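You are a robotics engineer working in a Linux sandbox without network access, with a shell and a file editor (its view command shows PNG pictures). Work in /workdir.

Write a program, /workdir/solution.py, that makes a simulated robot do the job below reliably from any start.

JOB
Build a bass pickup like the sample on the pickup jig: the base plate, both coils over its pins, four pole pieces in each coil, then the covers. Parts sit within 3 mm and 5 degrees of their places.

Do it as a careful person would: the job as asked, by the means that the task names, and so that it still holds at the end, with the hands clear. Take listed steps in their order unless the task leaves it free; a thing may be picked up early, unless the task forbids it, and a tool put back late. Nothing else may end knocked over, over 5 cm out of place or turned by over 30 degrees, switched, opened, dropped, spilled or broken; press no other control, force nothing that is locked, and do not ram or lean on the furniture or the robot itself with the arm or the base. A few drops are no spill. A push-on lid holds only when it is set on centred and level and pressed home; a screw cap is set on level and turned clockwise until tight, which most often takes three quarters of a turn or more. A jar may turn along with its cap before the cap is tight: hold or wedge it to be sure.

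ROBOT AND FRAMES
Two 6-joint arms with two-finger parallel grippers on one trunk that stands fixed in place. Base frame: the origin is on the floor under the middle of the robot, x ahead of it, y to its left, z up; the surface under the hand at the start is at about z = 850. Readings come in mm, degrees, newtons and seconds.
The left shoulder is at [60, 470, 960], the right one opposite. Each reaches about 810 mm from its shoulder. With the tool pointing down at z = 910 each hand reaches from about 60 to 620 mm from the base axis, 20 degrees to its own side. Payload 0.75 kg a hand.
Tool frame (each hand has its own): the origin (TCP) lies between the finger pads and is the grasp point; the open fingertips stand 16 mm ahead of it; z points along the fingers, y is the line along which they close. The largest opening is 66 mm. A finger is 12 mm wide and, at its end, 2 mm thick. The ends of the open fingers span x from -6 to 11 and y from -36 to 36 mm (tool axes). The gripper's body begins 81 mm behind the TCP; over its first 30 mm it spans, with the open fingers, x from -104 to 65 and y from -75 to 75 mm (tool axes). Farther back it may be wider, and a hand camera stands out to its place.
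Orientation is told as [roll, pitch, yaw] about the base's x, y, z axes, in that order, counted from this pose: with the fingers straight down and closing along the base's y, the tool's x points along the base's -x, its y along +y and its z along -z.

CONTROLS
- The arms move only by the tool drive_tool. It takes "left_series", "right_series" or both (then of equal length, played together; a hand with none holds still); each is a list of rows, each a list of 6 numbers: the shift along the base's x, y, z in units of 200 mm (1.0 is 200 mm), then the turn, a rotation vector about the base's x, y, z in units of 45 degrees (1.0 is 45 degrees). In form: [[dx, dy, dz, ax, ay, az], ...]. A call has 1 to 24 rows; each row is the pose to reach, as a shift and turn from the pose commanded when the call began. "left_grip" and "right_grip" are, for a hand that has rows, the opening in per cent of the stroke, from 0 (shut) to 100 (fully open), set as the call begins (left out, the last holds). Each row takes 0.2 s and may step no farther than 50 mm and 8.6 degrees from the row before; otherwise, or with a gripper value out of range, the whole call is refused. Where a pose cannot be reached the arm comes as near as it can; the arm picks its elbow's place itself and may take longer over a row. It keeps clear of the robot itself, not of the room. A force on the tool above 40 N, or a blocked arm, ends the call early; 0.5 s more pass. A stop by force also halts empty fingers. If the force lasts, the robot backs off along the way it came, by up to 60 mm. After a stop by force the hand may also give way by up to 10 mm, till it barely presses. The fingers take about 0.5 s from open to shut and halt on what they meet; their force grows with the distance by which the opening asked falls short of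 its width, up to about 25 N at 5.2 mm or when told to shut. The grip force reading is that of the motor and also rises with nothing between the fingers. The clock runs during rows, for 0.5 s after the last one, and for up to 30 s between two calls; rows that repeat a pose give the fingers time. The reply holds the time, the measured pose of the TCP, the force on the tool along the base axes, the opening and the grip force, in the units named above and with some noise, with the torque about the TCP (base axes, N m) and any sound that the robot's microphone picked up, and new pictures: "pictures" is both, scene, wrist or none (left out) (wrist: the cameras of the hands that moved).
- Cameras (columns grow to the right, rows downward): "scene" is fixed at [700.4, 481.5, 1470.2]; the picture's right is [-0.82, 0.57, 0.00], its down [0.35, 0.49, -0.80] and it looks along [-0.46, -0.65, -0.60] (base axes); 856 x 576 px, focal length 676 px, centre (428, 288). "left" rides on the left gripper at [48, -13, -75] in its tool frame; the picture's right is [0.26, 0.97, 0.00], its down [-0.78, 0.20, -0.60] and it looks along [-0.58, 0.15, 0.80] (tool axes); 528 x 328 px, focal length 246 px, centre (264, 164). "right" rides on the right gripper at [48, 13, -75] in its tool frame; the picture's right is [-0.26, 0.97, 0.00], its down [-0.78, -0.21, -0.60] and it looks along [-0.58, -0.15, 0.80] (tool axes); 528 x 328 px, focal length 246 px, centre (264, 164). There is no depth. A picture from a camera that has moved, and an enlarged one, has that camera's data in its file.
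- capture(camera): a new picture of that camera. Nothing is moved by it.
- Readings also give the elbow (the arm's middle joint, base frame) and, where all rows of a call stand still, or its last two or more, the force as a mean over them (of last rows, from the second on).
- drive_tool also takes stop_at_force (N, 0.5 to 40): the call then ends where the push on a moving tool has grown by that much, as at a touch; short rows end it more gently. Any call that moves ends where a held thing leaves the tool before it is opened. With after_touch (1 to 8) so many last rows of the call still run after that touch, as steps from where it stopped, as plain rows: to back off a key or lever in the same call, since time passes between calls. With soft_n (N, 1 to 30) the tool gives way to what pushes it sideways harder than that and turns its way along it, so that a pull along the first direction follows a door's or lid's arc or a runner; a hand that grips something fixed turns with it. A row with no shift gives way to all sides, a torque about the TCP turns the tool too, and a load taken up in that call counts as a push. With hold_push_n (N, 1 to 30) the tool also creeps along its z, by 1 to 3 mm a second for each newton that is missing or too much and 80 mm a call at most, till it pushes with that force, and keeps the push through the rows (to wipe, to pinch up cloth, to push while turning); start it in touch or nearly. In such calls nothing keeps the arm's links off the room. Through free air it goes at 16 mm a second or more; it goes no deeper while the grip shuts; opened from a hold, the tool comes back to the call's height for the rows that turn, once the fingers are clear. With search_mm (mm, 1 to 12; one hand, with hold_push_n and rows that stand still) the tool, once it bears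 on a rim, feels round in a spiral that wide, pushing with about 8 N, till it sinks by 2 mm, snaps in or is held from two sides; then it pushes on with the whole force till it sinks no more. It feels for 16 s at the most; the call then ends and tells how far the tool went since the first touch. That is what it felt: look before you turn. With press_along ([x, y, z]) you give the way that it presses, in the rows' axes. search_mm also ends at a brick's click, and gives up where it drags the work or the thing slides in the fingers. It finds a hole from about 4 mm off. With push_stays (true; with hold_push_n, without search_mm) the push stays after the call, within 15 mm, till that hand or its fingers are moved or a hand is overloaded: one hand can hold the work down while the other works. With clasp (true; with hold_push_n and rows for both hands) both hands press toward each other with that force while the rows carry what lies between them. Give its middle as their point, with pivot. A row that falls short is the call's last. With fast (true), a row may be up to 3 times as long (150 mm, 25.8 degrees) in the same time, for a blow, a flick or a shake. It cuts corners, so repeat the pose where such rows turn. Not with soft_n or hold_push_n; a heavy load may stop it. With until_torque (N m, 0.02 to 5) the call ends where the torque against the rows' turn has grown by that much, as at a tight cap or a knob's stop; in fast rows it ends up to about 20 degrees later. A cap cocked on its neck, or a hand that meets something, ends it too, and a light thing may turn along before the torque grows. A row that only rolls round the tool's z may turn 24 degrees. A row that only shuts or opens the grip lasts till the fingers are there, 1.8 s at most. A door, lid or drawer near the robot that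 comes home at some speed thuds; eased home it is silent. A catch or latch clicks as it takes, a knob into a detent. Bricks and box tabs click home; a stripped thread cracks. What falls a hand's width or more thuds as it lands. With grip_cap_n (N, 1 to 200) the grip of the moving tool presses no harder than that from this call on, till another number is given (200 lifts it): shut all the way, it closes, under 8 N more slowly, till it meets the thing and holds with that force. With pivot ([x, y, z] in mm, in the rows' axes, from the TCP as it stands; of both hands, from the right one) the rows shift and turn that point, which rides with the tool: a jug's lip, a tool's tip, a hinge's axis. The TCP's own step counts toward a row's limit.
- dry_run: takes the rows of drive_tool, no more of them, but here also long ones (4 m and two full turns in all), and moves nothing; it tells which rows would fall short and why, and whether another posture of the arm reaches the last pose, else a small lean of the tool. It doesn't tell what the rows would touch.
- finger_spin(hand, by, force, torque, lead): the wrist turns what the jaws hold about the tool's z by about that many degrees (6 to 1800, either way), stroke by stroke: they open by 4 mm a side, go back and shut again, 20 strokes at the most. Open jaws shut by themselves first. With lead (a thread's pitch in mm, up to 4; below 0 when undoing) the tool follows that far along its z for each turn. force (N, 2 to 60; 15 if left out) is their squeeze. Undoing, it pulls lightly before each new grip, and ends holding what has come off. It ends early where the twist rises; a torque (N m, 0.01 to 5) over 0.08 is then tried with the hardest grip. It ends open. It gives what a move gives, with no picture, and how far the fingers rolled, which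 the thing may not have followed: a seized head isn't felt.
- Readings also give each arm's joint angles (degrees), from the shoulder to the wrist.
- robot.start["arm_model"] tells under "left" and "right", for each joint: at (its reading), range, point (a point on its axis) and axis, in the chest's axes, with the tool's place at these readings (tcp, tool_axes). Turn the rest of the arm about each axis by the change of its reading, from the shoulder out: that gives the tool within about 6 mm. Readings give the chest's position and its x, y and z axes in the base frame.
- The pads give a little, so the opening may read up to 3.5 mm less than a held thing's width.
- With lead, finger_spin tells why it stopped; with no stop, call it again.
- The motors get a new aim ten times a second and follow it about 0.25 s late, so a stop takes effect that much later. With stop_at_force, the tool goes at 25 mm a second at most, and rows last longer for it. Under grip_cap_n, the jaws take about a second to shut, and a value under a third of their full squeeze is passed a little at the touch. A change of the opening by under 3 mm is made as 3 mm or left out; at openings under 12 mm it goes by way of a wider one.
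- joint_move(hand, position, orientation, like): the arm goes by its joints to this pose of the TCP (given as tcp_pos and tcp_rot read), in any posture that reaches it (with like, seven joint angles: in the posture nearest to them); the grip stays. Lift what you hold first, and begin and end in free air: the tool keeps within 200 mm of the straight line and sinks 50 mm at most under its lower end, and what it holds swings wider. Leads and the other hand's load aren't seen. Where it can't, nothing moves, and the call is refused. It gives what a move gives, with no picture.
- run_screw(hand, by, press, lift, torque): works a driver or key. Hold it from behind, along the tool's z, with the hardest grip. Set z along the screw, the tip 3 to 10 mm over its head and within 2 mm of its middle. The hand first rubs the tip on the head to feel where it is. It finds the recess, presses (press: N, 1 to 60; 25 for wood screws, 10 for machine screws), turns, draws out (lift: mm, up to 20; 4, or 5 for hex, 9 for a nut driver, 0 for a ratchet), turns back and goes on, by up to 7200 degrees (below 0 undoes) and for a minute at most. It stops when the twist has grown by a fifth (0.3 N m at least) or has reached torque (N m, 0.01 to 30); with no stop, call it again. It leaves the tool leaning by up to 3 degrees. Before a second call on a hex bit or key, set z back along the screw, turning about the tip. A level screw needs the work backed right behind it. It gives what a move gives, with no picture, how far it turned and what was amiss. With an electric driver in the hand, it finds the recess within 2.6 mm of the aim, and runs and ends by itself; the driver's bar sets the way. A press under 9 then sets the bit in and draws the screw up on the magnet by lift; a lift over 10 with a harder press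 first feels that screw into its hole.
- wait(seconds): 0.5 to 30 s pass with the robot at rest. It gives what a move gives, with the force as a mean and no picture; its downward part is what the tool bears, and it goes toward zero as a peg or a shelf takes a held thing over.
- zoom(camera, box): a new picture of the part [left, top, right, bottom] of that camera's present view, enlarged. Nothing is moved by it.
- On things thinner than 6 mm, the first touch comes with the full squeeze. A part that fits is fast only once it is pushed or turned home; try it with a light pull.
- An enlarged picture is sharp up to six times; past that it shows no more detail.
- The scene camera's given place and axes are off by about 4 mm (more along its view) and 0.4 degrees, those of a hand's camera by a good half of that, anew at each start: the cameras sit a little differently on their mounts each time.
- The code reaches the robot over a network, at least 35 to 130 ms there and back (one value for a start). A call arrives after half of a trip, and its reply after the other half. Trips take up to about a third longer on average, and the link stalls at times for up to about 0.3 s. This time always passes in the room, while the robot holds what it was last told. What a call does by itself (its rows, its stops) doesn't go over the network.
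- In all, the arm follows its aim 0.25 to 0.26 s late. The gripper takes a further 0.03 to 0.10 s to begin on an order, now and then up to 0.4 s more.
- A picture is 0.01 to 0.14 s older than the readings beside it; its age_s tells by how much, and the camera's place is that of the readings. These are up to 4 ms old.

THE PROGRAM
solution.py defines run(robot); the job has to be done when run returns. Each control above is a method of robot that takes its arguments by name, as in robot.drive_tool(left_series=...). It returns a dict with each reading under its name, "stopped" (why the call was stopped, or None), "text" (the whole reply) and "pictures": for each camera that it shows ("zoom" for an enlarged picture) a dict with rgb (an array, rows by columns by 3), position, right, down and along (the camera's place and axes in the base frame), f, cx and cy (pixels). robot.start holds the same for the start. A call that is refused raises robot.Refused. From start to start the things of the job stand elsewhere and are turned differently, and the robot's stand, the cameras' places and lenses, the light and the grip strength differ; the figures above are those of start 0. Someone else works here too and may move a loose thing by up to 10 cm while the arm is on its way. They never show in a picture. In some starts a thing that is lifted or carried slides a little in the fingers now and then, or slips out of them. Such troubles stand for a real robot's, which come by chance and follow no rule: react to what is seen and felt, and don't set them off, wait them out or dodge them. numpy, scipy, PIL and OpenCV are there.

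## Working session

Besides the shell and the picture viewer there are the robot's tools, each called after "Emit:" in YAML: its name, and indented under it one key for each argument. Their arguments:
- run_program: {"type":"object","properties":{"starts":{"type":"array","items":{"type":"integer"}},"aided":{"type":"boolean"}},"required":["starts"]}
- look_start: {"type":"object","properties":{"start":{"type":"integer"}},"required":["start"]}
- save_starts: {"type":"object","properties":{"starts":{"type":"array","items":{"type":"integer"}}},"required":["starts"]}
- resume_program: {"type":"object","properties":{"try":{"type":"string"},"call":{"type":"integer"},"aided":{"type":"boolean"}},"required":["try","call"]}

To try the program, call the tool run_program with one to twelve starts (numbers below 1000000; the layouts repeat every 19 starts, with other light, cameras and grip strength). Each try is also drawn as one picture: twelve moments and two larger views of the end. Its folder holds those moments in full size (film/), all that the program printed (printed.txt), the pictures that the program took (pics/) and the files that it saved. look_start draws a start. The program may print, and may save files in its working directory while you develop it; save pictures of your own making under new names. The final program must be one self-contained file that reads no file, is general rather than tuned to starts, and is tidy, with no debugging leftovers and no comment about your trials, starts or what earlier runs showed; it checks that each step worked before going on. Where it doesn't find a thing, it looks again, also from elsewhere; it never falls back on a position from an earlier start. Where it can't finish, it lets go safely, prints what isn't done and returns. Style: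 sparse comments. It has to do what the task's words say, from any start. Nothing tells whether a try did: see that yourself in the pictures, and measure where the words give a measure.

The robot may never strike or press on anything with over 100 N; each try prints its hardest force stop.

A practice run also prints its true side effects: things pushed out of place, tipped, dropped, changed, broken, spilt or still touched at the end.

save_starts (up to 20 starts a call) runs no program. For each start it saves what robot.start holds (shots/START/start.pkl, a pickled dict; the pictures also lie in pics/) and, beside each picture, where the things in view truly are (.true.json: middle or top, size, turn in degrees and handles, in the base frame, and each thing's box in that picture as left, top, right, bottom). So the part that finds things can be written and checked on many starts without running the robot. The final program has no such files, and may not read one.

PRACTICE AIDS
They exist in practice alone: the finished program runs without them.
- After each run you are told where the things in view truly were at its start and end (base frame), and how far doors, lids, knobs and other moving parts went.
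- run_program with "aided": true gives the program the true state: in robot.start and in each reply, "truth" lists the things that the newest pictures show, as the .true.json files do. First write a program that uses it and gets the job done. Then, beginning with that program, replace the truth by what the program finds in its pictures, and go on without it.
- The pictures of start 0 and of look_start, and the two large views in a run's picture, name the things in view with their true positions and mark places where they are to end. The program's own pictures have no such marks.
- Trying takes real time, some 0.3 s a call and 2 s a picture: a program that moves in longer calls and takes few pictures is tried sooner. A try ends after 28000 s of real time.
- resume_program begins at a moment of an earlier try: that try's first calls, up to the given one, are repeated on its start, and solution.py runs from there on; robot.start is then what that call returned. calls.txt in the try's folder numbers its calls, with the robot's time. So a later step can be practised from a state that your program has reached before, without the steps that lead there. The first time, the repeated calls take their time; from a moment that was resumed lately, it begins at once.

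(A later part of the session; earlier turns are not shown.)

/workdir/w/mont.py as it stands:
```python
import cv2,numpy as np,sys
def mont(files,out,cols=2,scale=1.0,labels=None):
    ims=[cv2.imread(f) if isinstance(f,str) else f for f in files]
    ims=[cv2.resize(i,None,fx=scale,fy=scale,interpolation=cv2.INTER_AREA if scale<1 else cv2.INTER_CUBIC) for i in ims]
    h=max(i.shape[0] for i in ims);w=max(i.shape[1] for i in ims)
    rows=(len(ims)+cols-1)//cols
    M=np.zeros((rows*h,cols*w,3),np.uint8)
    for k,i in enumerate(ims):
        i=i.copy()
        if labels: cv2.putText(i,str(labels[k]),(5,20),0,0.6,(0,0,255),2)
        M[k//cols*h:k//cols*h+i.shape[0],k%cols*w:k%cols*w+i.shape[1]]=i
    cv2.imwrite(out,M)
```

View /workdir/runs/009_start0/film.png

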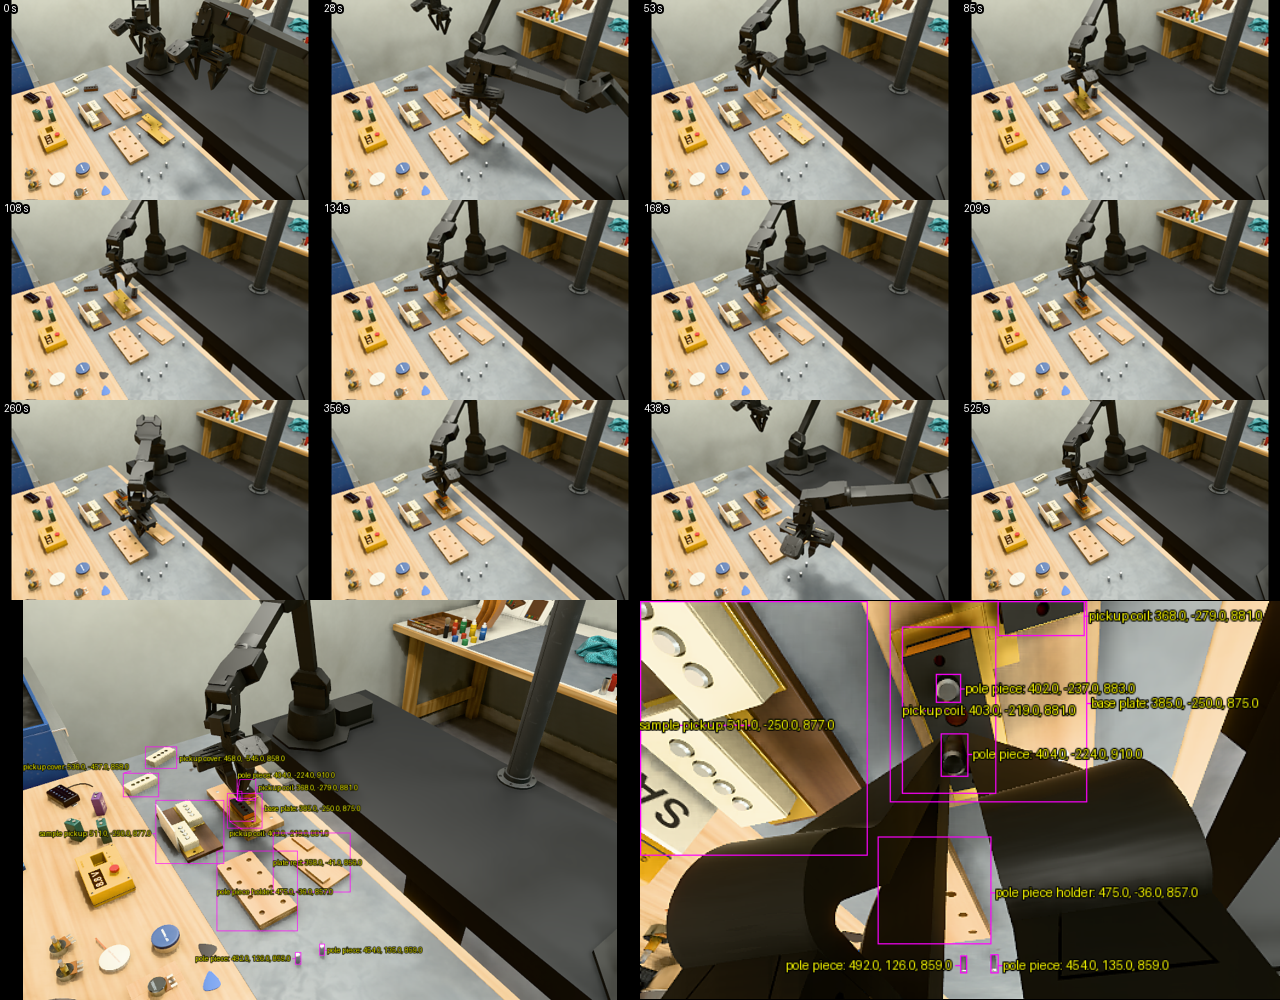

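```bash
cd /workdir/runs/009_start0; cat > /workdir/w/v.py <<'E'
import sys,os
sys.path.insert(0,'/workdir/w')
from mont import mont
run=sys.argv[1]; ns=[int(a) for a in sys.argv[2:]]
cols=1 if len(ns)==1 else 2 if len(ns)<=4 else 3
mont([f'/workdir/runs/{run}/v{n:04d}.jpg' for n in ns],'/workdir/w/m.png',cols,{1:1,2:0.75,3:0.55}[cols],ns)
E
python3 /workdir/w/v.py 009_start0 53 64 69 92; grep -v "match jig\|match plate\|match holder" trace.txt | sed -n '125,290p' | cut -c1-130
```

```text
[127 127s]       move r [ 367.3 -277.4  894.2] miss [-0.2  0.1 -0.5] F [-0.1, 0.5, 2.5] w 23.5
[128 128s]       move r [ 367.3 -277.4  890.7] miss [-0.5 -0.   0.2] F [0.2, 1.3, 1.0] w 23.5
[130 129s]    in hand q 0.59 [ 0.3 -0.   7.9] yaw -179.9 tilt 0.5 change [-0.1  0.  -0. ]
[131 130s]       move r [ 367.3 -277.4  889.1] miss [-0.5  0.2 -0.3] F [1.9, 1.7, 0.3] w 23.5
[132 131s]       move r [ 367.3 -277.4  889.1] miss [ 0.  -0.3 -0.3] F [0.8, -1.3, -1.9] w 23.5
[133 132s]       move r [ 367.3 -277.4  884.1] miss [0.9 0.9 3.1] F [-0.2, 0.8, 12.0] w 23.5
[134 132s]       move r [ 367.3 -277.4  879.6] miss [1.  1.1 7.2] F [-3.5, -2.2, 17.8] w 23.5
[135 133s]       move r [ 368.3 -276.3  887.4] miss [-0.  -0.3  0.5] F [-0.7, -0.7, -3.2] w 23.5
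[136 134s]       move r [ 368.3 -276.3  897.1] miss [-0.3 -0.4 -1.4] F [0.7, 0.9, -3.8] w 23.5
[138 135s]    in hand q 0.58 [ 0.4 -0.   7.8] yaw 179.9 tilt 1.3 change [ 0.1  0.  -0.1]
[139 137s]       move r [ 367.3 -277.3  894. ] miss [-0.1  0.1 -0.9] F [4.8, 3.0, -1.2] w 23.5
[140 138s]       move r [ 367.3 -277.3  890.5] miss [-0.3 -0.3 -0.2] F [0.1, 0.1, 2.2] w 23.5
[142 139s]    in hand q 0.58 [ 0.4 -0.1  7.7] yaw 179.9 tilt 1.6 change [ 0.  -0.1 -0.1]
[143 140s]       move r [ 367.3 -277.3  888.9] miss [-0.4 -0.1 -0.7] F [2.5, 1.8, 0.0] w 23.5
[144 141s]       move r [ 367.3 -277.3  883.9] miss [0.1 0.6 2.4] F [-2.1, -1.0, 5.9] w 23.5
[145 142s]       move r [ 367.3 -277.3  879.4] miss [0.2 0.2 1.9] F [-0.8, -0.2, 9.2] w 23.5
[146 142s]       move r [ 367.5 -277.1  881. ] miss [0.1 0.1 0.2] F [-0.8, -0.5, 6.4] w 23.5
[147 145s]     grip r 31.0 -> 30.7
[148 146s]       move r [ 367.5 -277.   881.9] miss [0.2 0.1 0.9] F [2.7, 1.3, -1.5] w 30.7
[149 147s]       move r [ 367.5 -277.   893.3] miss [0.1 0.2 0.6] F [0.5, 0.6, -2.6] w 30.7
[150 147s]       move r [ 367.5 -277.   905.3] miss [ 0.  -0.  -0.4] F [0.5, 0.6, -3.5] w 30.7
[152 149s]    match coil q 0.64 n 146 chi 2 [0.3 0.  0.3] [ 0.   0.1 -0.4]
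[152 149s] PLACED coil [0.21 0.08 0.33]
[152 149s] ROUTE coil [ 449.1 -427.2  850. ] yaw 153.8 tilt 0.0 cost 2.6 right goal [ 401. -218.  873.]
[153 151s]       move r [ 449.1 -427.2  912. ] miss [-0.3 -0.6 -0.7] F [-6.0, 0.1, -0.1] w 30.7
[154 152s]       move r [ 449.1 -427.2  900. ] miss [ 0.2 -0.1 -0.3] F [1.4, -0.1, 2.0] w 30.7
[155 153s]     grip r 36.0 -> 35.5
[157 154s]    match coil q 0.63 n 146 chi 3 [-0.6  0.7  0.1] [ 0.  -0.1 -0.1]
[158 155s]       move r [ 449.  -427.6  872.9] miss [ 0.1  0.9 -0. ] F [0.6, -0.3, 2.7] w 35.5
[160 156s]    match coil q 0.60 n 146 chi 1 [-0.1  0.1  0.1] [-0.  -0.1 -0.1]
[161 157s]       move r [ 449.  -427.6  865.9] miss [-0.3  0.8 -0. ] F [0.6, -0.4, 2.2] w 35.5
[162 158s]       move r [ 449.  -427.6  865.9] miss [-0.6  0.6 -1.2] F [-4.1, -0.4, -0.7] w 35.5
[163 159s]       move r [ 449.  -427.6  854.9] miss [ 0.4  0.7 -0.6] F [-0.5, -0.1, 1.5] w 35.5
[164 160s]       move r [ 449.  -427.6  854.9] miss [-0.1 -0.  -1.1] F [-0.1, 0.5, -2.3] w 35.5
[165 161s]     grip r 0 -> 23.5
[166 162s]       move r [ 448.7 -428.3  855.4] miss [ 0.2  0.1 -0.4] F [2.0, -0.1, -0.5] w 23.5
[167 163s]       move r [ 448.7 -428.3  866.8] miss [-0.2  0.3 -1.6] F [1.0, -0.1, -3.5] w 23.5
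[168 164s]       move r [ 448.7 -428.3  880.8] miss [-0.5  0.1 -1. ] F [0.9, 0.3, -4.6] w 23.5
[168 164s] picked [0.  0.  4.9] yaw 179.8 tilt 0.2
[169 164s]       move r [ 448.1 -428.2  917. ] miss [ 0.1  0.2 -0.5] F [0.8, -0.3, -3.2] w 23.5
[170 166s]       move r [ 400.7 -217.6  916.9] miss [-0.1  0.7 -0.6] F [-4.8, -3.5, -1.1] w 23.5
[171 167s]       move r [ 400.7 -217.6  900. ] miss [0.4 0.2 0.2] F [0.0, 0.4, 1.3] w 23.5
[173 168s]    in hand q 0.60 [ 0.1 -0.   4.5] yaw 179.9 tilt 0.2 change [ 0.1 -0.  -0.3]
[173 168s]    match coil q 0.54 n 17 chi 1 [0.3 0.2 0.1] [ 0.  0. -0.]
[174 170s]       move r [ 400.7 -217.5  890.6] miss [-0.1 -0.2 -0.4] F [0.6, 0.8, 1.1] w 23.5
[175 171s]       move r [ 400.7 -217.5  887.1] miss [0.4 0.2 0.3] F [1.0, 0.4, 1.8] w 23.5
[177 172s]    in hand q 0.59 [ 0.2 -0.1  4.4] yaw 179.9 tilt 0.4 change [ 0.1 -0.1 -0.2]
[177 172s]    match coil q 0.58 n 17 chi 0 [ 0.2 -0.   0.1] [ 0.  0. -0.]
[178 173s]       move r [ 400.8 -217.5  880.5] miss [ 0.1  0.1 -0.1] F [0.8, -0.2, 1.2] w 23.5
[179 174s]       move r [ 400.8 -217.5  876. ] miss [ 0.2 -0.1  2.6] F [-2.0, -1.2, 9.4] w 23.5
[180 175s]       move r [ 401.  -217.5  878.3] miss [0.  0.1 0.3] F [-0.2, 0.5, 6.1] w 23.5
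[181 177s]     grip r 31.0 -> 30.5
[182 178s]       move r [ 401.1 -217.7  879.2] miss [0.3 0.5 0.7] F [0.5, -0.4, -2.8] w 30.5
[183 178s]       move r [ 401.1 -217.7  890.6] miss [-0.   0.1 -0.6] F [0.7, -0.1, -2.3] w 30.5
[184 179s]       move r [ 401.1 -217.7  902.6] miss [ 0.2  0.1 -0.5] F [0.7, 0.2, -3.5] w 30.5
[186 180s]    match coil q 0.63 n 146 chi 2 [ 0.1 -0.1  0.7] [ 0.   0.  -0.1]
[186 180s] PLACED coil [0.09 0.08 0.06]
[186 180s] ROUTE pole [453.1 -92.  857.9] yaw 90.0 tilt 0.0 cost 3.1 right goal [ 367. -296.  873.]
[187 182s]       move r [ 401.3 -217.6  912.1] miss [-0.4 -0.3 -0.8] F [0.9, 0.8, -3.0] w 30.5
[188 184s]       move r [453.1 -92.  912.9] miss [-0.7  0.5 -1. ] F [-6.2, -5.4, -0.6] w 30.5
[189 184s]       move r [453.1 -92.  912.9] miss [-0.7  0.5 -0.9] F [1.4, 0.8, -0.3] w 30.5
[190 186s]     grip r 20.0 -> 19.4
[192 187s]    match pole q 0.48 n 50 chi 0 [ 0.1  0.2 -0. ] [ 0.  0. -0.]
[193 188s]       move r [453.1 -92.  885.9] miss [-0.6  0.  -0.7] F [0.1, 0.5, 2.2] w 19.4
[195 189s]    match pole q 0.59 n 50 chi 3 [-0.1 -0.3  0.4] [ 0.1 -0.   0. ]
[196 190s]       move r [453.1 -92.  878.9] miss [-0.3  0.5 -0.8] F [0.9, 0.5, 2.5] w 19.4
[197 191s]       move r [453.1 -92.  869.4] miss [ 0.   1.1 -0.2] F [1.0, 0.3, 1.9] w 19.4
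[198 192s]       move r [453.1 -92.  869.4] miss [-0.6  0.4 -0.4] F [1.0, 2.2, -1.0] w 19.4
[199 193s]     grip r 0 -> 6.7
[200 194s]       move r [452.2 -92.7 867.9] miss [ 0.1 -0.  -0.4] F [0.9, 0.5, 0.0] w 6.7
[201 194s]       move r [452.2 -92.7 879.3] miss [ 0.  -0.1 -2.6] F [-0.9, 0.1, -2.7] w 6.7
[202 195s]       move r [452.2 -92.7 893.3] miss [-0.6 -0.3 -5. ] F [3.3, 3.0, -1.1] w 6.7
[202 195s] picked [-1.1  0.   9.4] yaw -180.0 tilt 0.3
[203 196s]       move r [451.6 -92.9 921.4] miss [-0.3 -0.3 -5.4] F [0.8, 0.7, -2.8] w 6.7
[204 198s]       move r [ 367.2 -296.8  921.4] miss [0.6 0.1 1.9] F [4.0, 3.5, -0.5] w 6.7
[205 199s]       move r [ 367.2 -296.8  912.6] miss [0.7 0.1 1.5] F [0.3, 0.5, 1.6] w 6.7
[207 200s]    in hand q 0.41 [-0.6  0.1  9.6] yaw 180.0 tilt 0.3 change [0.5 0.1 0.2]
[207 200s]    match coil q 0.64 n 61 chi 1 [-0.  -0.4  0.1] [-0.   0.1 -0. ]
[208 202s]       move r [ 367.2 -296.3  903.8] miss [ 0.3 -0.3  1. ] F [0.4, -0.2, 1.3] w 6.7
[209 202s]       move r [ 367.2 -296.3  900.3] miss [0.7 0.1 0.8] F [0.5, 0.5, 1.5] w 6.7
[210 203s]       move r [ 367.2 -296.3  900.3] miss [-0.3 -0.3 -0.6] F [-1.5, -1.7, 0.6] w 6.7
[212 204s]    in hand q 0.42 [-0.7  0.1  9.6] yaw 180.0 tilt 0.6 change [-0.1  0.   0. ]
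[212 204s]    match coil q 0.64 n 55 chi 3 [0.2 0.2 0.2] [-0. -0.  0.]
[213 206s]       move r [ 367.2 -296.4  898.8] miss [-0.  -0.3  0.4] F [1.6, 1.0, 2.2] w 6.7
[214 206s]       move r [ 367.2 -296.4  893.8] miss [ 0.5 -0.3 -0.3] F [0.2, -0.5, 1.9] w 6.7
[215 207s]       move r [ 367.2 -296.4  887.2] miss [ 0.7 -0.1  0.7] F [-0.1, 0.2, 1.5] w 6.7
[216 208s]       move r [ 367.8 -296.5  887.6] miss [0.1 0.1 0.1] F [0.4, -0.4, 1.7] w 6.7
[217 209s]     grip r 15.0 -> 14.6
[218 210s]       move r [ 368.2 -296.6  888.3] miss [0.7 0.9 1.7] F [1.0, 1.0, -3.6] w 14.6
[219 211s]       move r [ 368.2 -296.6  899.7] miss [0.6 0.6 1.6] F [0.2, -0.3, -3.6] w 14.6
[220 212s]       move r [ 368.2 -296.6  911.7] miss [0.  0.2 1.1] F [1.0, 0.2, -2.3] w 14.6
[222 213s]    match pole q 0.57 n 38 chi 6 [-0.1  1.4  0.1] [ 0. -0. -0.]
[222 213s] PLACED pole [1.02 0.02 0.01]
[222 213s] ROUTE pole [493.3 -91.8 857.9] yaw 90.0 tilt 0.0 cost 6.6 right goal [ 368. -284.  873.]
[223 217s]       move r [493.3 -91.8 912.9] miss [-0.7 -0.2 -3.1] F [-6.7, -6.8, -1.0] w 14.6
[224 217s]       move r [493.3 -91.8 912.9] miss [-0.3 -0.3 -2.9] F [3.2, 2.4, -0.2] w 14.6
[225 219s]     grip r 20.0 -> 19.7
[227 220s]    match pole q 0.48 n 50 chi 1 [0.  0.4 0.2] [ 0.  0. -0.]
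[228 221s]       move r [493.2 -91.8 885.9] miss [ 0.4 -0.5 -2.1] F [-1.0, -1.1, 0.9] w 19.7
[230 222s]    match pole q 0.60 n 50 chi 1 [0.1 0.1 0.2] [-0.1  0.  -0. ]
[231 223s]       move r [493.2 -91.8 878.9] miss [-0.7 -1.  -4. ] F [6.5, 7.0, 0.0] w 19.7
[232 224s]       move r [493.2 -91.8 878.9] miss [ 0.8  0.2 -0.4] F [-2.5, -0.9, -2.5] w 19.7
[233 225s]       move r [493.2 -91.8 869.4] miss [ 0.  -0.3 -1.2] F [0.6, -1.0, 2.0] w 19.7
[234 226s]     grip r 0 -> 6.7
[235 227s]       move r [493.2 -92.4 866.8] miss [-0.8 -0.  -0. ] F [-2.6, -2.4, -1.1] w 6.7
[236 228s]       move r [493.2 -92.4 878.2] miss [-0.9 -0.6 -5.3] F [-0.9, -0.3, -2.8] w 6.7
[237 229s]       move r [493.2 -92.4 892.2] miss [-1.4 -1.3 -9.2] F [1.7, 1.4, -3.2] w 6.7
[237 229s] picked [-0.   0.   8.3] yaw -179.9 tilt 5.9
[238 230s]       move r [491.8 -93.7 920.4] miss [-0.5 -0.9 -6.6] F [0.0, 0.0, -3.3] w 6.7
[239 232s]       move r [ 367.5 -283.7  920.3] miss [-0.9  0.5 -0.2] F [4.5, 3.0, -0.1] w 6.7
[240 233s]       move r [ 367.5 -283.7  911.5] miss [-0.1  0.2  0.5] F [-0.8, 0.1, 1.9] w 6.7
[242 234s]    in hand q 0.42 [0.2 0.1 8.4] yaw -180.0 tilt 5.9 change [0.2 0.1 0.1]
[242 234s]    match coil q 0.60 n 66 chi 11 [ 0.   0.8 -0. ] [-0.1 -0.  -0. ]
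[243 235s]       move r [ 367.2 -283.5  902.6] miss [-0.6 -0.2  0.2] F [1.1, -0.1, 1.8] w 6.7
[244 236s]       move r [ 367.2 -283.5  899.1] miss [ 0.1  0.4 -0.3] F [0.4, -0.4, 3.3] w 6.7
[246 237s]    in hand q 0.41 [0.1 0.2 8.3] yaw 180.0 tilt 6.0 change [-0.1  0.2 -0.1]
[246 237s]    match coil q 0.62 n 61 chi 2 [0.1 0.2 0.2] [-0.  0. -0.]
[247 238s]       move r [ 367.  -283.6  897.6] miss [ 0.4 -0.5 -0.3] F [4.6, 2.8, 0.0] w 6.7
[248 239s]       move r [ 367.  -283.6  897.6] miss [ 0.3 -0.5 -0.5] F [4.2, 2.7, -1.2] w 6.7
[249 240s]       move r [ 367.  -283.6  897.6] miss [ 0.1 -0.1 -0.2] F [3.7, 2.9, -2.1] w 6.7
[250 241s]       move r [ 367.  -283.6  892.6] miss [-0.2  0.4  0.7] F [1.5, -0.1, 2.4] w 6.7
[251 241s]       move r [ 367.  -283.6  887.2] miss [-0.   0.2  0.8] F [-1.0, -0.6, 6.9] w 6.7
[252 242s]       move r [ 367.  -283.4  887.7] miss [-0.   0.   0.2] F [-0.9, -0.2, 7.2] w 6.7
[253 244s]     grip r 15.0 -> 14.6
[254 245s]       move r [ 367.2 -283.2  888.8] miss [-0.4  0.1  0.7] F [2.3, 1.6, -2.8] w 14.6
[255 246s]       move r [ 367.2 -283.2  900.2] miss [-0.1  0.5 -0.3] F [0.8, 0.5, -3.1] w 14.6
[256 247s]       move r [ 367.2 -283.2  912.2] miss [-0.2 -0.3 -0. ] F [0.9, 0.6, -2.7] w 14.6
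[258 248s]    match pole q 0.63 n 38 chi 1 [0.3 0.5 0. ] [0. 0. 0.]
[258 248s] PLACED pole [0.41 0.01 0.01]
[258 248s] ROUTE pole [420.3 -40.3 850. ] yaw -0.0 tilt 0.0 cost 4.6 right goal [ 367. -272.  873.]
[259 250s]       move r [420.3 -40.3 912. ] miss [-0.8 -0.  -2.6] F [-6.4, -8.4, -1.9] w 14.6
[260 251s]       move r [420.3 -40.3 905. ] miss [-1.1 -0.7 -4. ] F [6.6, 8.1, -0.1] w 14.6
[261 253s]     grip r 20.0 -> 19.7
[263 254s]    match pole q 0.48 n 64 chi 1 [-0.4 -0.3 -0. ] [-0.   0.1 -0. ]
[264 255s]       move r [420.1 -40.3 878. ] miss [ 0.  -0.  -2.5] F [0.4, 0.6, 2.3] w 19.7
[266 257s]    match pole q 0.58 n 64 chi 2 [-0.2 -0.2  0.2] [-0.1 -0.1 -0. ]
[267 258s]       move r [420.1 -40.4 871. ] miss [-0.4 -0.6 -2.7] F [4.2, 6.8, 0.9] w 19.7
[268 258s]       move r [420.1 -40.4 871. ] miss [-0.4 -0.5 -2.4] F [-0.7, -1.1, -1.9] w 19.7
[269 259s]       move r [420.1 -40.4 861.5] miss [ 0.1  0.1 -1. ] F [0.6, 0.6, 2.3] w 19.7
[270 260s]     grip r 0 -> 6.7
[271 261s]       move r [419.8 -40.9 859.7] miss [0.3 0.7 3.1] F [-4.4, -4.5, -1.5] w 6.7
[272 262s]       move r [419.8 -40.9 871.1] miss [-0.5 -0.7 -5.3] F [4.7, 5.7, -1.0] w 6.7
[273 263s]       move r [419.8 -40.9 885.1] miss [-1.1 -1.4 -9.5] F [1.1, 1.1, -3.5] w 6.7
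[273 263s] picked [0.3 0.  9.1] yaw 179.8 tilt 0.2
[274 264s]       move r [418.7 -42.3 921.2] miss [-0.1 -0.2 -5.2] F [-0.3, -1.4, -2.0] w 6.7
[275 266s]       move r [ 367.2 -271.5  921.1] miss [0.6 0.6 1.3] F [5.6, 1.8, -0.6] w 6.7
[276 267s]       move r [ 367.2 -271.5  912.3] miss [0.6 0.2 1.6] F [1.0, 0.2, 2.3] w 6.7
[278 268s]    in hand q 0.45 [0.2 0.1 9.1] yaw -180.0 tilt 0.2 change [-0.1  0.1  0. ]
[278 268s]    match coil q 0.59 n 80 chi 4 [0.2 0.3 0.1] [-0.1  0.1  0. ]
[279 269s]       move r [ 367.  -271.5  903.4] miss [0.9 0.1 0.2] F [0.5, 0.1, 2.1] w 6.7
[280 270s]       move r [ 367.  -271.5  899.9] miss [-0.2  0.2  0.5] F [0.8, 1.0, 2.3] w 6.7
[282 271s]    in hand q 0.46 [ 1.3 -0.   9.5] yaw -180.0 tilt 7.6 change [ 1.1 -0.2  0.4]
[282 271s]    match coil q 0.59 n 67 chi 2 [0.1 0.1 0.2] [-0.  0. -0.]
[283 273s]       move r [ 367.1 -270.4  898.8] miss [ 0.6 -0.6  0.2] F [4.4, 3.3, -0.8] w 6.7
[284 273s]       move r [ 367.1 -270.4  898.8] miss [-0.7 -0.6  0. ] F [-1.8, -1.4, -0.4] w 6.7
[285 274s]       move r [ 367.1 -270.4  898.8] miss [-0.9  0.2 -0.4] F [-3.8, -1.4, -0.2] w 6.7
[286 275s]       move r [ 367.1 -270.4  898.8] miss [0.5 0.3 0.1] F [-0.5, 0.4, -1.1] w 6.7
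[287 276s]       move r [ 367.1 -270.4  893.8] miss [1.1 0.6 2.2] F [0.0, 0.1, 7.1] w 6.7
[288 277s]       move r [ 367.1 -270.4  887.7] miss [1.6 0.8 6.4] F [-3.4, -2.0, 15.7] w 6.7
[289 278s]       move r [ 368.8 -269.6  894.7] miss [0.3 0.1 0.1] F [0.4, -0.2, -2.8] w 6.7
[290 279s]       move r [ 368.8 -269.6  906.8] miss [0.3 0.3 0.4] F [0.0, -0.1, -4.4] w 6.7
[292 280s]    in hand q 0.44 [0.  0.1 7.6] yaw 180.0 tilt 0.7 change [-1.3  0.1 -1.9]
[292 280s]    match coil q 0.62 n 80 chi 4 [-0.1 -0.1  0.3] [ 0.1 -0.  -0.1]
[293 281s]       move r [ 367.1 -271.7  902. ] miss [-0.3  1.1  0.4] F [-3.3, -2.7, -0.7] w 6.7
[294 282s]       move r [ 367.1 -271.7  898.5] miss [-0.7  0.2 -0.6] F [1.1, -0.5, 2.3] w 6.7
[295 283s]       move r [ 367.1 -271.7  898.5] miss [ 0.7 -0.4  0.5] F [-4.1, -3.0, -0.9] w 6.7
```

View /workdir/w/m.png

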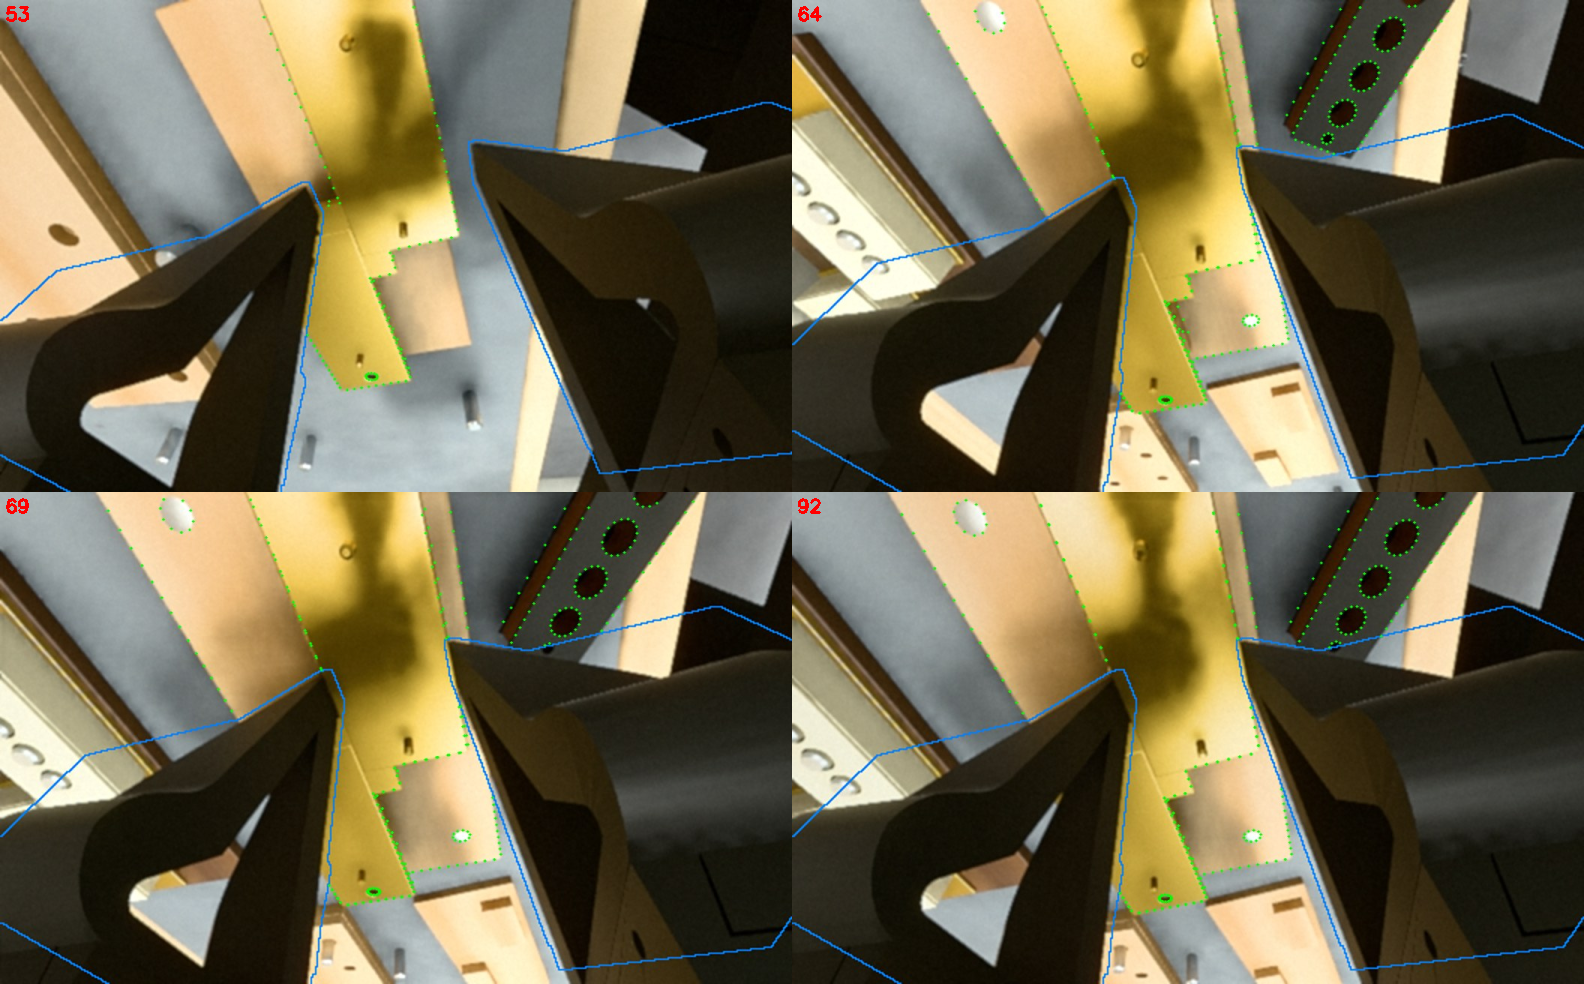

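```bash
cd /workdir/runs/009_start0; grep -v "match jig\|match plate\|match holder" trace.txt | tail -62 | cut -c1-130; echo; sed -n '22,200p' ../009_start9/trace.txt | grep -v "known" | cut -c1-130 | head -110
```

```text
[507 485s]    in hand q 0.42 [ 0.8 -0.1 11. ] yaw -179.9 tilt 6.3 change [ 0.6 -0.1  0.4]
[507 485s]    match coil q 0.66 n 14 chi 2 [0.2 0.  0.1] [-0.  0. -0.]
[507 485s]    match coil q 0.61 n 60 chi 6 [-0.3  0.2  0.1] [-0.  0. -0.]
[508 486s]       move r [ 401.2 -222.7  900.3] miss [ 0.6 -0.2  0.1] F [5.7, 3.8, -0.5] w 6.7
[509 487s]       move r [ 401.2 -222.7  900.3] miss [-0.5 -0.5 -0.7] F [5.6, 3.2, -0.1] w 6.7
[510 488s]       move r [ 401.2 -222.7  900.3] miss [0.6 0.7 1.6] F [-4.3, -2.7, -1.8] w 6.7
[511 488s]       move r [ 401.2 -222.7  900.3] miss [0.1 0.1 0.3] F [-0.2, -0.6, 1.6] w 6.7
[512 489s]       move r [ 401.2 -222.7  895.3] miss [0.6 0.1 2.1] F [0.7, -0.8, 8.3] w 6.7
[513 490s]       move r [ 401.2 -222.7  887.8] miss [ 1.1 -0.2  6.7] F [-2.1, -2.6, 14.9] w 6.7
[514 491s]       move r [ 402.3 -222.9  895.1] miss [-0.1  0.3  0.6] F [0.4, 0.9, -2.7] w 6.7
[515 492s]       move r [ 402.3 -222.9  908.3] miss [0.3 0.1 0.3] F [0.4, 1.3, -2.9] w 6.7
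[517 493s]    in hand q 0.32 [1.1 0.  8.9] yaw -180.0 tilt 2.2 change [ 0.3  0.1 -2.1]
[517 493s]    match coil q 0.66 n 17 chi 2 [0.2 0.  0.1] [ 0.  0. -0.]
[517 493s]    match coil q 0.61 n 69 chi 4 [-0.  -0.3  0.2] [0.1 0.  0. ]
[518 494s]       move r [ 401.2 -222.5  903.3] miss [-0.6  0.1  0.3] F [-4.8, -4.4, -0.4] w 6.7
[519 495s]       move r [ 401.2 -222.5  899.8] miss [-0.   0.  -0.2] F [0.1, 0.5, 1.8] w 6.7
[521 496s]    in hand q 0.44 [ 2.5 -0.1  8.1] yaw -179.9 tilt 6.4 change [ 1.4 -0.1 -0.7]
[521 496s]    match coil q 0.67 n 16 chi 2 [0.2 0.  0.1] [ 0.  0. -0.]
[521 496s]    match coil q 0.62 n 60 chi 3 [-0.  -0.1  0.3] [0. 0. 0.]
[522 498s]       move r [ 401.3 -221.1  897.6] miss [ 0.6 -0.6  0.5] F [5.6, 3.8, -0.1] w 6.7
[523 498s]       move r [ 401.3 -221.1  897.6] miss [ 0.  -0.1 -0.6] F [1.5, 1.1, 0.8] w 6.7
[524 499s]       move r [ 401.3 -221.1  892.6] miss [0.4 0.2 2.4] F [-1.2, -1.5, 8.4] w 6.7
[525 500s]       move r [ 401.3 -221.1  885. ] miss [1.4 0.7 8. ] F [-3.1, -2.9, 15.9] w 6.7
[526 501s]       move r [ 402.6 -220.4  893.7] miss [-0.2  0.2  0.1] F [0.9, 0.8, -2.9] w 6.7
[527 502s]       move r [ 402.6 -220.4  905.6] miss [ 0.3  0.2 -0.2] F [1.2, 0.1, -2.9] w 6.7
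[529 503s]    in hand q 0.25 [2.2 0.1 7.8] yaw -179.9 tilt 7.2 change [-0.3  0.3 -0.3]
[529 503s]    match coil q 0.67 n 14 chi 1 [-0.  -0.1 -0.1] [ 0. -0.  0.]
[529 503s]    match coil q 0.61 n 72 chi 6 [ 0.1 -0.3  0. ] [0.1 0.  0.1]
[530 504s]       move r [ 401.1 -221.4  902.2] miss [-0.   0.2  0.5] F [0.1, 0.1, 2.0] w 6.7
[531 505s]       move r [ 401.1 -221.4  898.7] miss [ 0.  -0.7 -0.8] F [0.2, 0.0, 2.0] w 6.7
[532 506s]       move r [ 401.1 -221.4  898.7] miss [ 0.  -0.6 -0.9] F [-1.1, -0.1, -1.4] w 6.7
[534 507s]    in hand q 0.28 [2.2 0.2 7.7] yaw -179.9 tilt 7.4 change [ 0.  0. -0.]
[534 507s]    match coil q 0.69 n 17 chi 0 [-0. -0.  0.] [ 0. -0.  0.]
[534 507s]    match coil q 0.60 n 62 chi 0 [-0.1 -0.   0.1] [-0.   0.1  0. ]
[535 508s]       move r [ 401.  -221.4  897.2] miss [ 0.  -0.1 -0.4] F [1.1, 1.1, 2.2] w 6.7
[536 509s]       move r [ 401.  -221.4  892.2] miss [0.4 0.1 0.8] F [0.3, 0.7, 1.5] w 6.7
[537 510s]       move r [ 401.  -221.4  884.7] miss [1.9 1.  7.8] F [-3.0, -2.4, 15.7] w 6.7
[538 511s]       move r [ 402.9 -220.3  893.1] miss [-0.4  0.   0.6] F [0.1, 0.3, -4.3] w 6.7
[539 512s]       move r [ 402.9 -220.3  905.2] miss [0.1 0.4 0.9] F [0.0, -0.2, -3.7] w 6.7
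[541 513s]    in hand q 0.27 [2.2 0.2 7.7] yaw -179.9 tilt 7.4 change [-0.  0. -0.]
[541 513s]    match coil q 0.67 n 17 chi 2 [ 0.2 -0.1 -0. ] [ 0.  0. -0.]
[541 513s]    match coil q 0.60 n 72 chi 4 [ 0.  -0.2  0.2] [0. 0. 0.]
[542 514s]       move r [ 401.1 -221.4  902.2] miss [1.1 0.5 1.8] F [-1.7, -1.3, 1.5] w 6.7
[543 515s]       move r [ 401.1 -221.4  898.7] miss [0.9 0.3 0.5] F [0.5, 0.6, 1.9] w 6.7
[544 516s]       move r [ 401.1 -221.4  898.7] miss [-0.7 -0.6 -0. ] F [2.9, 1.3, -0.2] w 6.7
[546 517s]    in hand q 0.39 [1.9 0.1 7.6] yaw -179.9 tilt 6.8 change [-0.3 -0.1 -0.1]
[546 517s]    match coil q 0.69 n 17 chi 0 [0.1 0.  0.1] [ 0.  0. -0.]
[546 517s]    match coil q 0.57 n 63 chi 1 [-0.1  0.1  0.2] [-0.  0. -0.]
[547 518s]       move r [ 401.2 -221.7  897.1] miss [ 1.2 -0.3  0.3] F [-4.6, -3.6, -0.8] w 6.7
[548 519s]       move r [ 401.2 -221.7  897.1] miss [0.4 0.1 0.7] F [5.7, 3.8, -0.8] w 6.7
[549 520s]       move r [ 401.2 -221.7  897.1] miss [0.1 0.3 0.5] F [0.7, 0.8, 2.8] w 6.7
[550 521s]       move r [ 401.2 -221.7  892.1] miss [0.3 0.6 0.8] F [0.6, 0.0, 1.9] w 6.7
[551 522s]       move r [ 401.2 -221.7  884.6] miss [1.4 0.7 7. ] F [-3.2, -2.5, 14.1] w 6.7
[552 523s]       move r [ 402.6 -220.9  892.2] miss [-0.1  0.1 -0.1] F [-0.6, 0.5, -4.2] w 6.7
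[553 524s]       move r [ 402.6 -220.9  905.1] miss [-0.1 -0.2  0. ] F [1.3, 0.3, -3.7] w 6.7
[555 525s]    in hand q 0.33 [2.1 0.  6.3] yaw -179.9 tilt 4.3 change [ 0.2 -0.  -1.3]
[555 525s]    match coil q 0.66 n 16 chi 1 [ 0.  -0.1 -0. ] [ 0. -0. -0.]
[555 525s]    match coil q 0.60 n 68 chi 2 [ 0.  -0.2  0.1] [0. 0. 0.]
[555 525s] MISHAP the pole does not go home
[555 525s] end right off [ 0.01 -0.09  0.67  0.95 -0.46 -0.2 ] sag [-0.1  -0.49 -0.04] mount [ 0.55 -0.02 -0.23] [ 0.01  0.   -0. 
[555 525s] end left off [ 0.78 -0.04  0.47 -1.03  1.47  1.57] sag [-0.11 -0.01  0.35] mount [ 0.45 -0.1  -0.09] [-0.07 -0.08  0.03
[555 525s] cpu 32

[15 21s]       move l [325.5 166.8 950.1] miss [ 0.1 -0.1 -0.3] F [-3.4, 3.5, -1.2] w 65.9
[16 22s]     grip l 66.0 -> 65.9
[18 23s] fingers left True q 0.70 [ 45.24 -15.2  -93.81]
[20 24s]    match plate q 0.57 n 137 chi 4 [ 4.5  2.3 11. ] [1.5 0.9 1.2]
[20 24s]    match holder q 0.04 n 107 chi 2 [ 0.2 -0.3  1.4] [-0.6  0.2  0.1]
[21 27s]       move l [353.1 198.4 935. ] miss [ 0.2 -0.3  0.5] F [4.7, -4.2, 0.7] w 65.9
[22 28s]       move l [353.1 198.4 935. ] miss [-0.2  1.  -0.5] F [0.8, -0.9, 2.2] w 65.9
[24 28s]    match plate q 0.62 n 146 chi 1 [-0.9 -0.2  0.8] [ 0.   0.6 -0.1]
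[24 28s]    match holder q 0.01 n 87 chi 0 [ 0.3 -0.   0.1] [-0.   0.1  0.1]
[25 32s]       move l [333.3 119.3 935. ] miss [-0.5  0.2 -0.9] F [-3.3, 3.7, -1.5] w 65.9
[26 32s]       move l [333.3 119.3 935. ] miss [-0.3 -0.9 -0.4] F [1.1, -0.6, -2.7] w 65.9
[28 33s]    match plate q 0.59 n 154 chi 2 [ 0.6  0.1 -0.4] [ 0.4 -0.4 -0.1]
[28 33s]    match holder q 0.05 n 141 chi 0 [-0.  -0.1  0.3] [-0.1 -0.  -0. ]
[28 33s] calibrated left off [-1.37  0.98  1.04  2.27 -2.46 -0.85] sag [-0.15  0.06 -0.  ] mount [ 0.07 -0.2   0.1 ] [ 0.21  0.01 
[29 35s]       move l [ 250.   470.  1070.1] miss [-1.9 -0.1  3.3] F [2.9, 0.1, 1.0] w 65.9
[30 36s]       move l [ 250.   470.  1070.1] miss [-0.2  0.3  0.1] F [-1.8, -0.2, -2.9] w 65.9
[31 38s]       move r [375.4 -60.6 948.1] miss [-1.5  1.4 -2.1] F [-4.6, -6.9, -0.8] w 65.9
[32 39s]       move r [375.4 -60.6 948.1] miss [-0.6  0.5  0.7] F [-1.2, -1.0, -1.9] w 65.9
[33 40s]     grip r 66.0 -> 65.9
[35 41s] fingers right True q 0.68 [ 40.7   12.14 -86.06]
[37 42s]    match jig q 0.64 n 182 chi 9 [-11.2  -0.9  -3.3] [-1.   3.2 -3.4]
[38 44s]       move r [372.7 -10.  939.6] miss [ 0.5  0.6 -3.9] F [-4.4, -9.2, -1.7] w 65.9
[39 45s]       move r [372.7 -10.  939.6] miss [-0.1 -0.1 -5.8] F [5.5, 8.7, 0.0] w 65.9
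[41 46s]    match jig q 0.65 n 179 chi 2 [-0.4 -0.1  0. ] [-0.3  0.4 -0.2]
[42 49s]       move r [399.4 -93.2 939.8] miss [ 0.6 -0.4 -4.4] F [6.7, 7.3, 0.0] w 65.9
[43 50s]       move r [399.4 -93.2 939.8] miss [-0.2 -1.  -3.1] F [3.8, 1.9, -2.3] w 65.9
[45 51s]    match jig q 0.56 n 198 chi 1 [ 0.1  0.1 -0.2] [-0.3 -0.2 -0. ]
[45 51s] calibrated right off [-0.81 -0.29  0.06  2.97 -1.4  -4.13] sag [-0.1   0.   -0.01] mount [ 0.21 -0.12  0.03] [-0.12  0.06
[45 51s] ROUTE plate [344.5 159.9 850.3] yaw 88.2 tilt 0.4 cost 4.4 left goal [390. -47. 870.]
[46 53s]       move r [ 250.  -470.  1070.1] miss [-1.8 -0.2  3.4] F [3.0, 0.7, 2.2] w 65.9
[47 54s]       move r [ 250.  -470.  1070.1] miss [-1.  -0.4  0.6] F [-0.9, 0.5, 0.3] w 65.9
[48 56s]       move l [326.7 136.4 913.1] miss [-1.2 -0.9 -0.8] F [-3.9, 5.2, 0.2] w 65.9
[49 57s]       move l [326.7 136.4 889.9] miss [-0.2 -0.4 -1.1] F [0.0, -0.8, 2.8] w 65.9
[50 58s]     grip l 46.0 -> 46.1
[52 59s]    match plate q 0.62 n 105 chi 5 [ 1.   0.3 -0.9] [ 0.2 -0.1 -0.2]
[53 60s]       move l [326.8 136.8 862.9] miss [-1.   0.1 -1. ] F [0.2, -0.9, 2.1] w 46.1
[55 61s]    match plate q 0.56 n 103 chi 7 [0.7 0.2 0.4] [-0.1  0.2 -0.1]
[56 62s]       move l [328.  136.3 855.9] miss [-0.7  0.2 -0.5] F [0.1, -1.5, 3.4] w 46.1
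[57 63s]       move l [328.  136.3 851.7] miss [-1.2  0.8 -1.2] F [2.0, -1.8, 2.9] w 46.1
[58 64s]       move l [328.  136.3 851.7] miss [-0.5 -0.4 -0.4] F [-4.0, 4.8, -1.2] w 46.1
[59 64s]     grip l 0 -> 33.1
[60 65s]       move l [327.6 135.6 852. ] miss [-0.1  0.1 -0.5] F [-1.1, 2.0, -4.1] w 33.1
[61 66s]       move l [327.6 135.6 863.4] miss [-0.3  0.9 -4. ] F [-0.1, -0.5, -5.7] w 33.1
[62 67s]       move l [327.6 135.6 877.4] miss [-0.8 -0.1 -1.7] F [0.5, -0.4, -5.0] w 33.1
[62 67s] picked [ 24.6 -17.    0.9] yaw 179.8 tilt 12.0
[63 68s]       move l [326.8 135.5 913.9] miss [ 0.2 -0.9 -1.2] F [0.2, -0.4, -5.2] w 33.1
[64 70s]       move l [367.8  48.2 935.3] miss [ 0.   0.5 -1.1] F [-6.0, 8.0, -2.7] w 33.1
[65 72s]       move l [408.3 -22.4 913.1] miss [ 2.7 -0.7 -1.4] F [3.3, -3.7, 1.8] w 33.1
[66 72s]       move l [408.3 -22.4 895.8] miss [-1.2  1.3 -8.7] F [9.6, -11.6, -1.5] w 33.1
[68 73s]    in hand q 0.57 [ 24.5 -17.4   0.7] yaw -179.9 tilt 12.4 change [-0.2 -0.4 -0.2]
[68 73s]    match jig q 0.21 n 22 chi 1 [-0.1  0.3  1.2] [ 0.   0.1 -0. ]
[69 75s]       move l [408.7 -22.6 886.6] miss [-1.6  0.6 -5.6] F [8.0, -10.3, -0.4] w 33.1
[70 76s]       move l [408.7 -22.6 883.1] miss [-2.   1.  -8.6] F [9.2, -11.8, -0.9] w 33.1
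[71 76s]       move l [408.7 -22.6 883.1] miss [-1.1 -0.2 -2.4] F [-1.8, 1.0, -3.9] w 33.1
[73 78s]    in hand q 0.55 [ 24.5 -17.4   0.6] yaw -179.8 tilt 12.3 change [ 0.   0.  -0.1]
[73 78s]    match jig q 0.22 n 22 chi 0 [-0.   0.6  0.2] [-0. -0.  0.]
[74 79s]       move l [408.7 -22.6 881.5] miss [-2.1  0.8 -7.8] F [7.9, -8.7, -2.0] w 33.1
[75 80s]       move l [408.7 -22.6 881.5] miss [-1.  -0.6  1. ] F [3.3, -4.9, -2.3] w 33.1
[76 80s]       move l [408.7 -22.6 881.5] miss [-1.1  0.2 -1.5] F [6.7, -7.5, -0.2] w 33.1
[77 81s]       move l [408.7 -22.6 881.5] miss [-0.2 -0.7 -1.4] F [5.0, -5.1, -2.1] w 33.1
[78 82s]       move l [408.7 -22.6 876.5] miss [-0.7  0.8 -3.4] F [1.2, -1.6, 1.6] w 33.1
[79 83s]       move l [408.7 -22.6 869. ] miss [-0.8  0.5 -2.8] F [-0.6, -0.3, 1.5] w 33.1
[80 84s]       move l [407.9 -22.  866. ] miss [ 0.1 -0.1  0.2] F [1.8, -1.9, 5.0] w 33.1
[81 84s]     grip l 41.0 -> 41.4
[82 85s]       move l [408.  -22.3 866.8] miss [-0.1  0.1 -0.6] F [-1.9, 2.0, -2.2] w 41.4
[83 86s]       move l [408.  -22.3 878.2] miss [-0.2  0.8 -5.1] F [0.6, -0.2, -3.8] w 41.4
[84 87s]       move l [408.  -22.3 890.2] miss [-0.2  0.7 -5.6] F [-0.1, -1.8, -3.6] w 41.4
[86 88s]    match plate q 0.38 n 103 chi 19 [-0.4 -0.6 -6.2] [ 0.  -0.5  0.8]
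[86 88s] SET DOWN plate [ 2.23 -0.07  0.55]
[86 88s] ROUTE plate [391.3 -47.2 869.8] yaw 90.1 tilt 0.1 cost 2.9 right goal [389. -46. 870.]
[87 89s]       move l [407.3 -21.4 913.2] miss [ 0.1  0.1 -0. ] F [-2.8, 2.9, -2.8] w 41.4
[88 92s]       move l [ 250.   470.  1070.1] miss [-1.4 -0.6  4.8] F [2.9, 0.2, 1.3] w 41.4
[89 92s]       move l [ 250.   470.  1070.1] miss [-0.8 -0.3  1.2] F [1.0, -0.3, 2.2] w 41.4
[90 95s]       move r [374.3 -71.2 912.1] miss [-1.8  0.1 -3.7] F [-4.1, -4.5, 0.3] w 65.9
[91 95s]       move r [374.3 -71.2 908.9] miss [-1.6 -0.1 -3.7] F [5.8, 8.6, 0.2] w 65.9
[92 96s]     grip r 46.0 -> 46.1
[94 97s]    match plate q 0.16 n 114 chi 4 [ 0.5 -1.5  0.3] [ 0.  -0.1 -0.4]
[94 97s]    match plate+ q 0.35 n 127 chi 256 [12.1 -8.8 -0.3] [ 0.   0.1 -2.2]
[95 99s]       move r [381.9 -58.7 912.1] miss [ 0.4 -1.2 -4.1] F [-4.5, -6.5, -0.8] w 46.1
[96 100s]       move r [381.9 -58.7 881.9] miss [-0.6 -0.6 -1.9] F [0.1, -0.1, 2.8] w 46.1
[98 101s]    match plate q 0.33 n 111 chi 2 [-0.  -0.4  0.3] [ 0.1 -0.1 -0. ]
[98 101s]    match plate+ q 0.34 n 114 chi 18 [ 1.7 -0.5  0.2] [ 0.   0.  -0.1]
[99 102s]       move r [382.  -58.5 874.9] miss [ 0.4 -0.   1. ] F [-2.6, -1.0, 4.6] w 46.1
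[100 102s]       move r [382.  -58.5 870. ] miss [4.2 0.3 4.3] F [2.8, 2.2, 12.6] w 46.1
[101 103s]       move r [382.  -58.5 870. ] miss [4.2 0.2 4.2] F [4.5, 6.5, 12.6] w 46.1
[102 104s]     grip r 0 -> 0.0
[102 104s] MISHAP the plate is not in the fingers
[103 105s]       move r [384.5 -60.7 912. ] miss [-0.1  0.5 -3. ] F [0.5, 1.1, -3.3] w 0.0
[104 107s]       move r [ 250.  -470.  1070.1] miss [-2.2  0.1  3.7] F [4.6, 0.1, 1.6] w 0.0
[105 108s]       move r [ 250.  -470.  1070.1] miss [-0.7  0.1  0.8] F [-1.1, -0.1, 0.0] w 0.0
```

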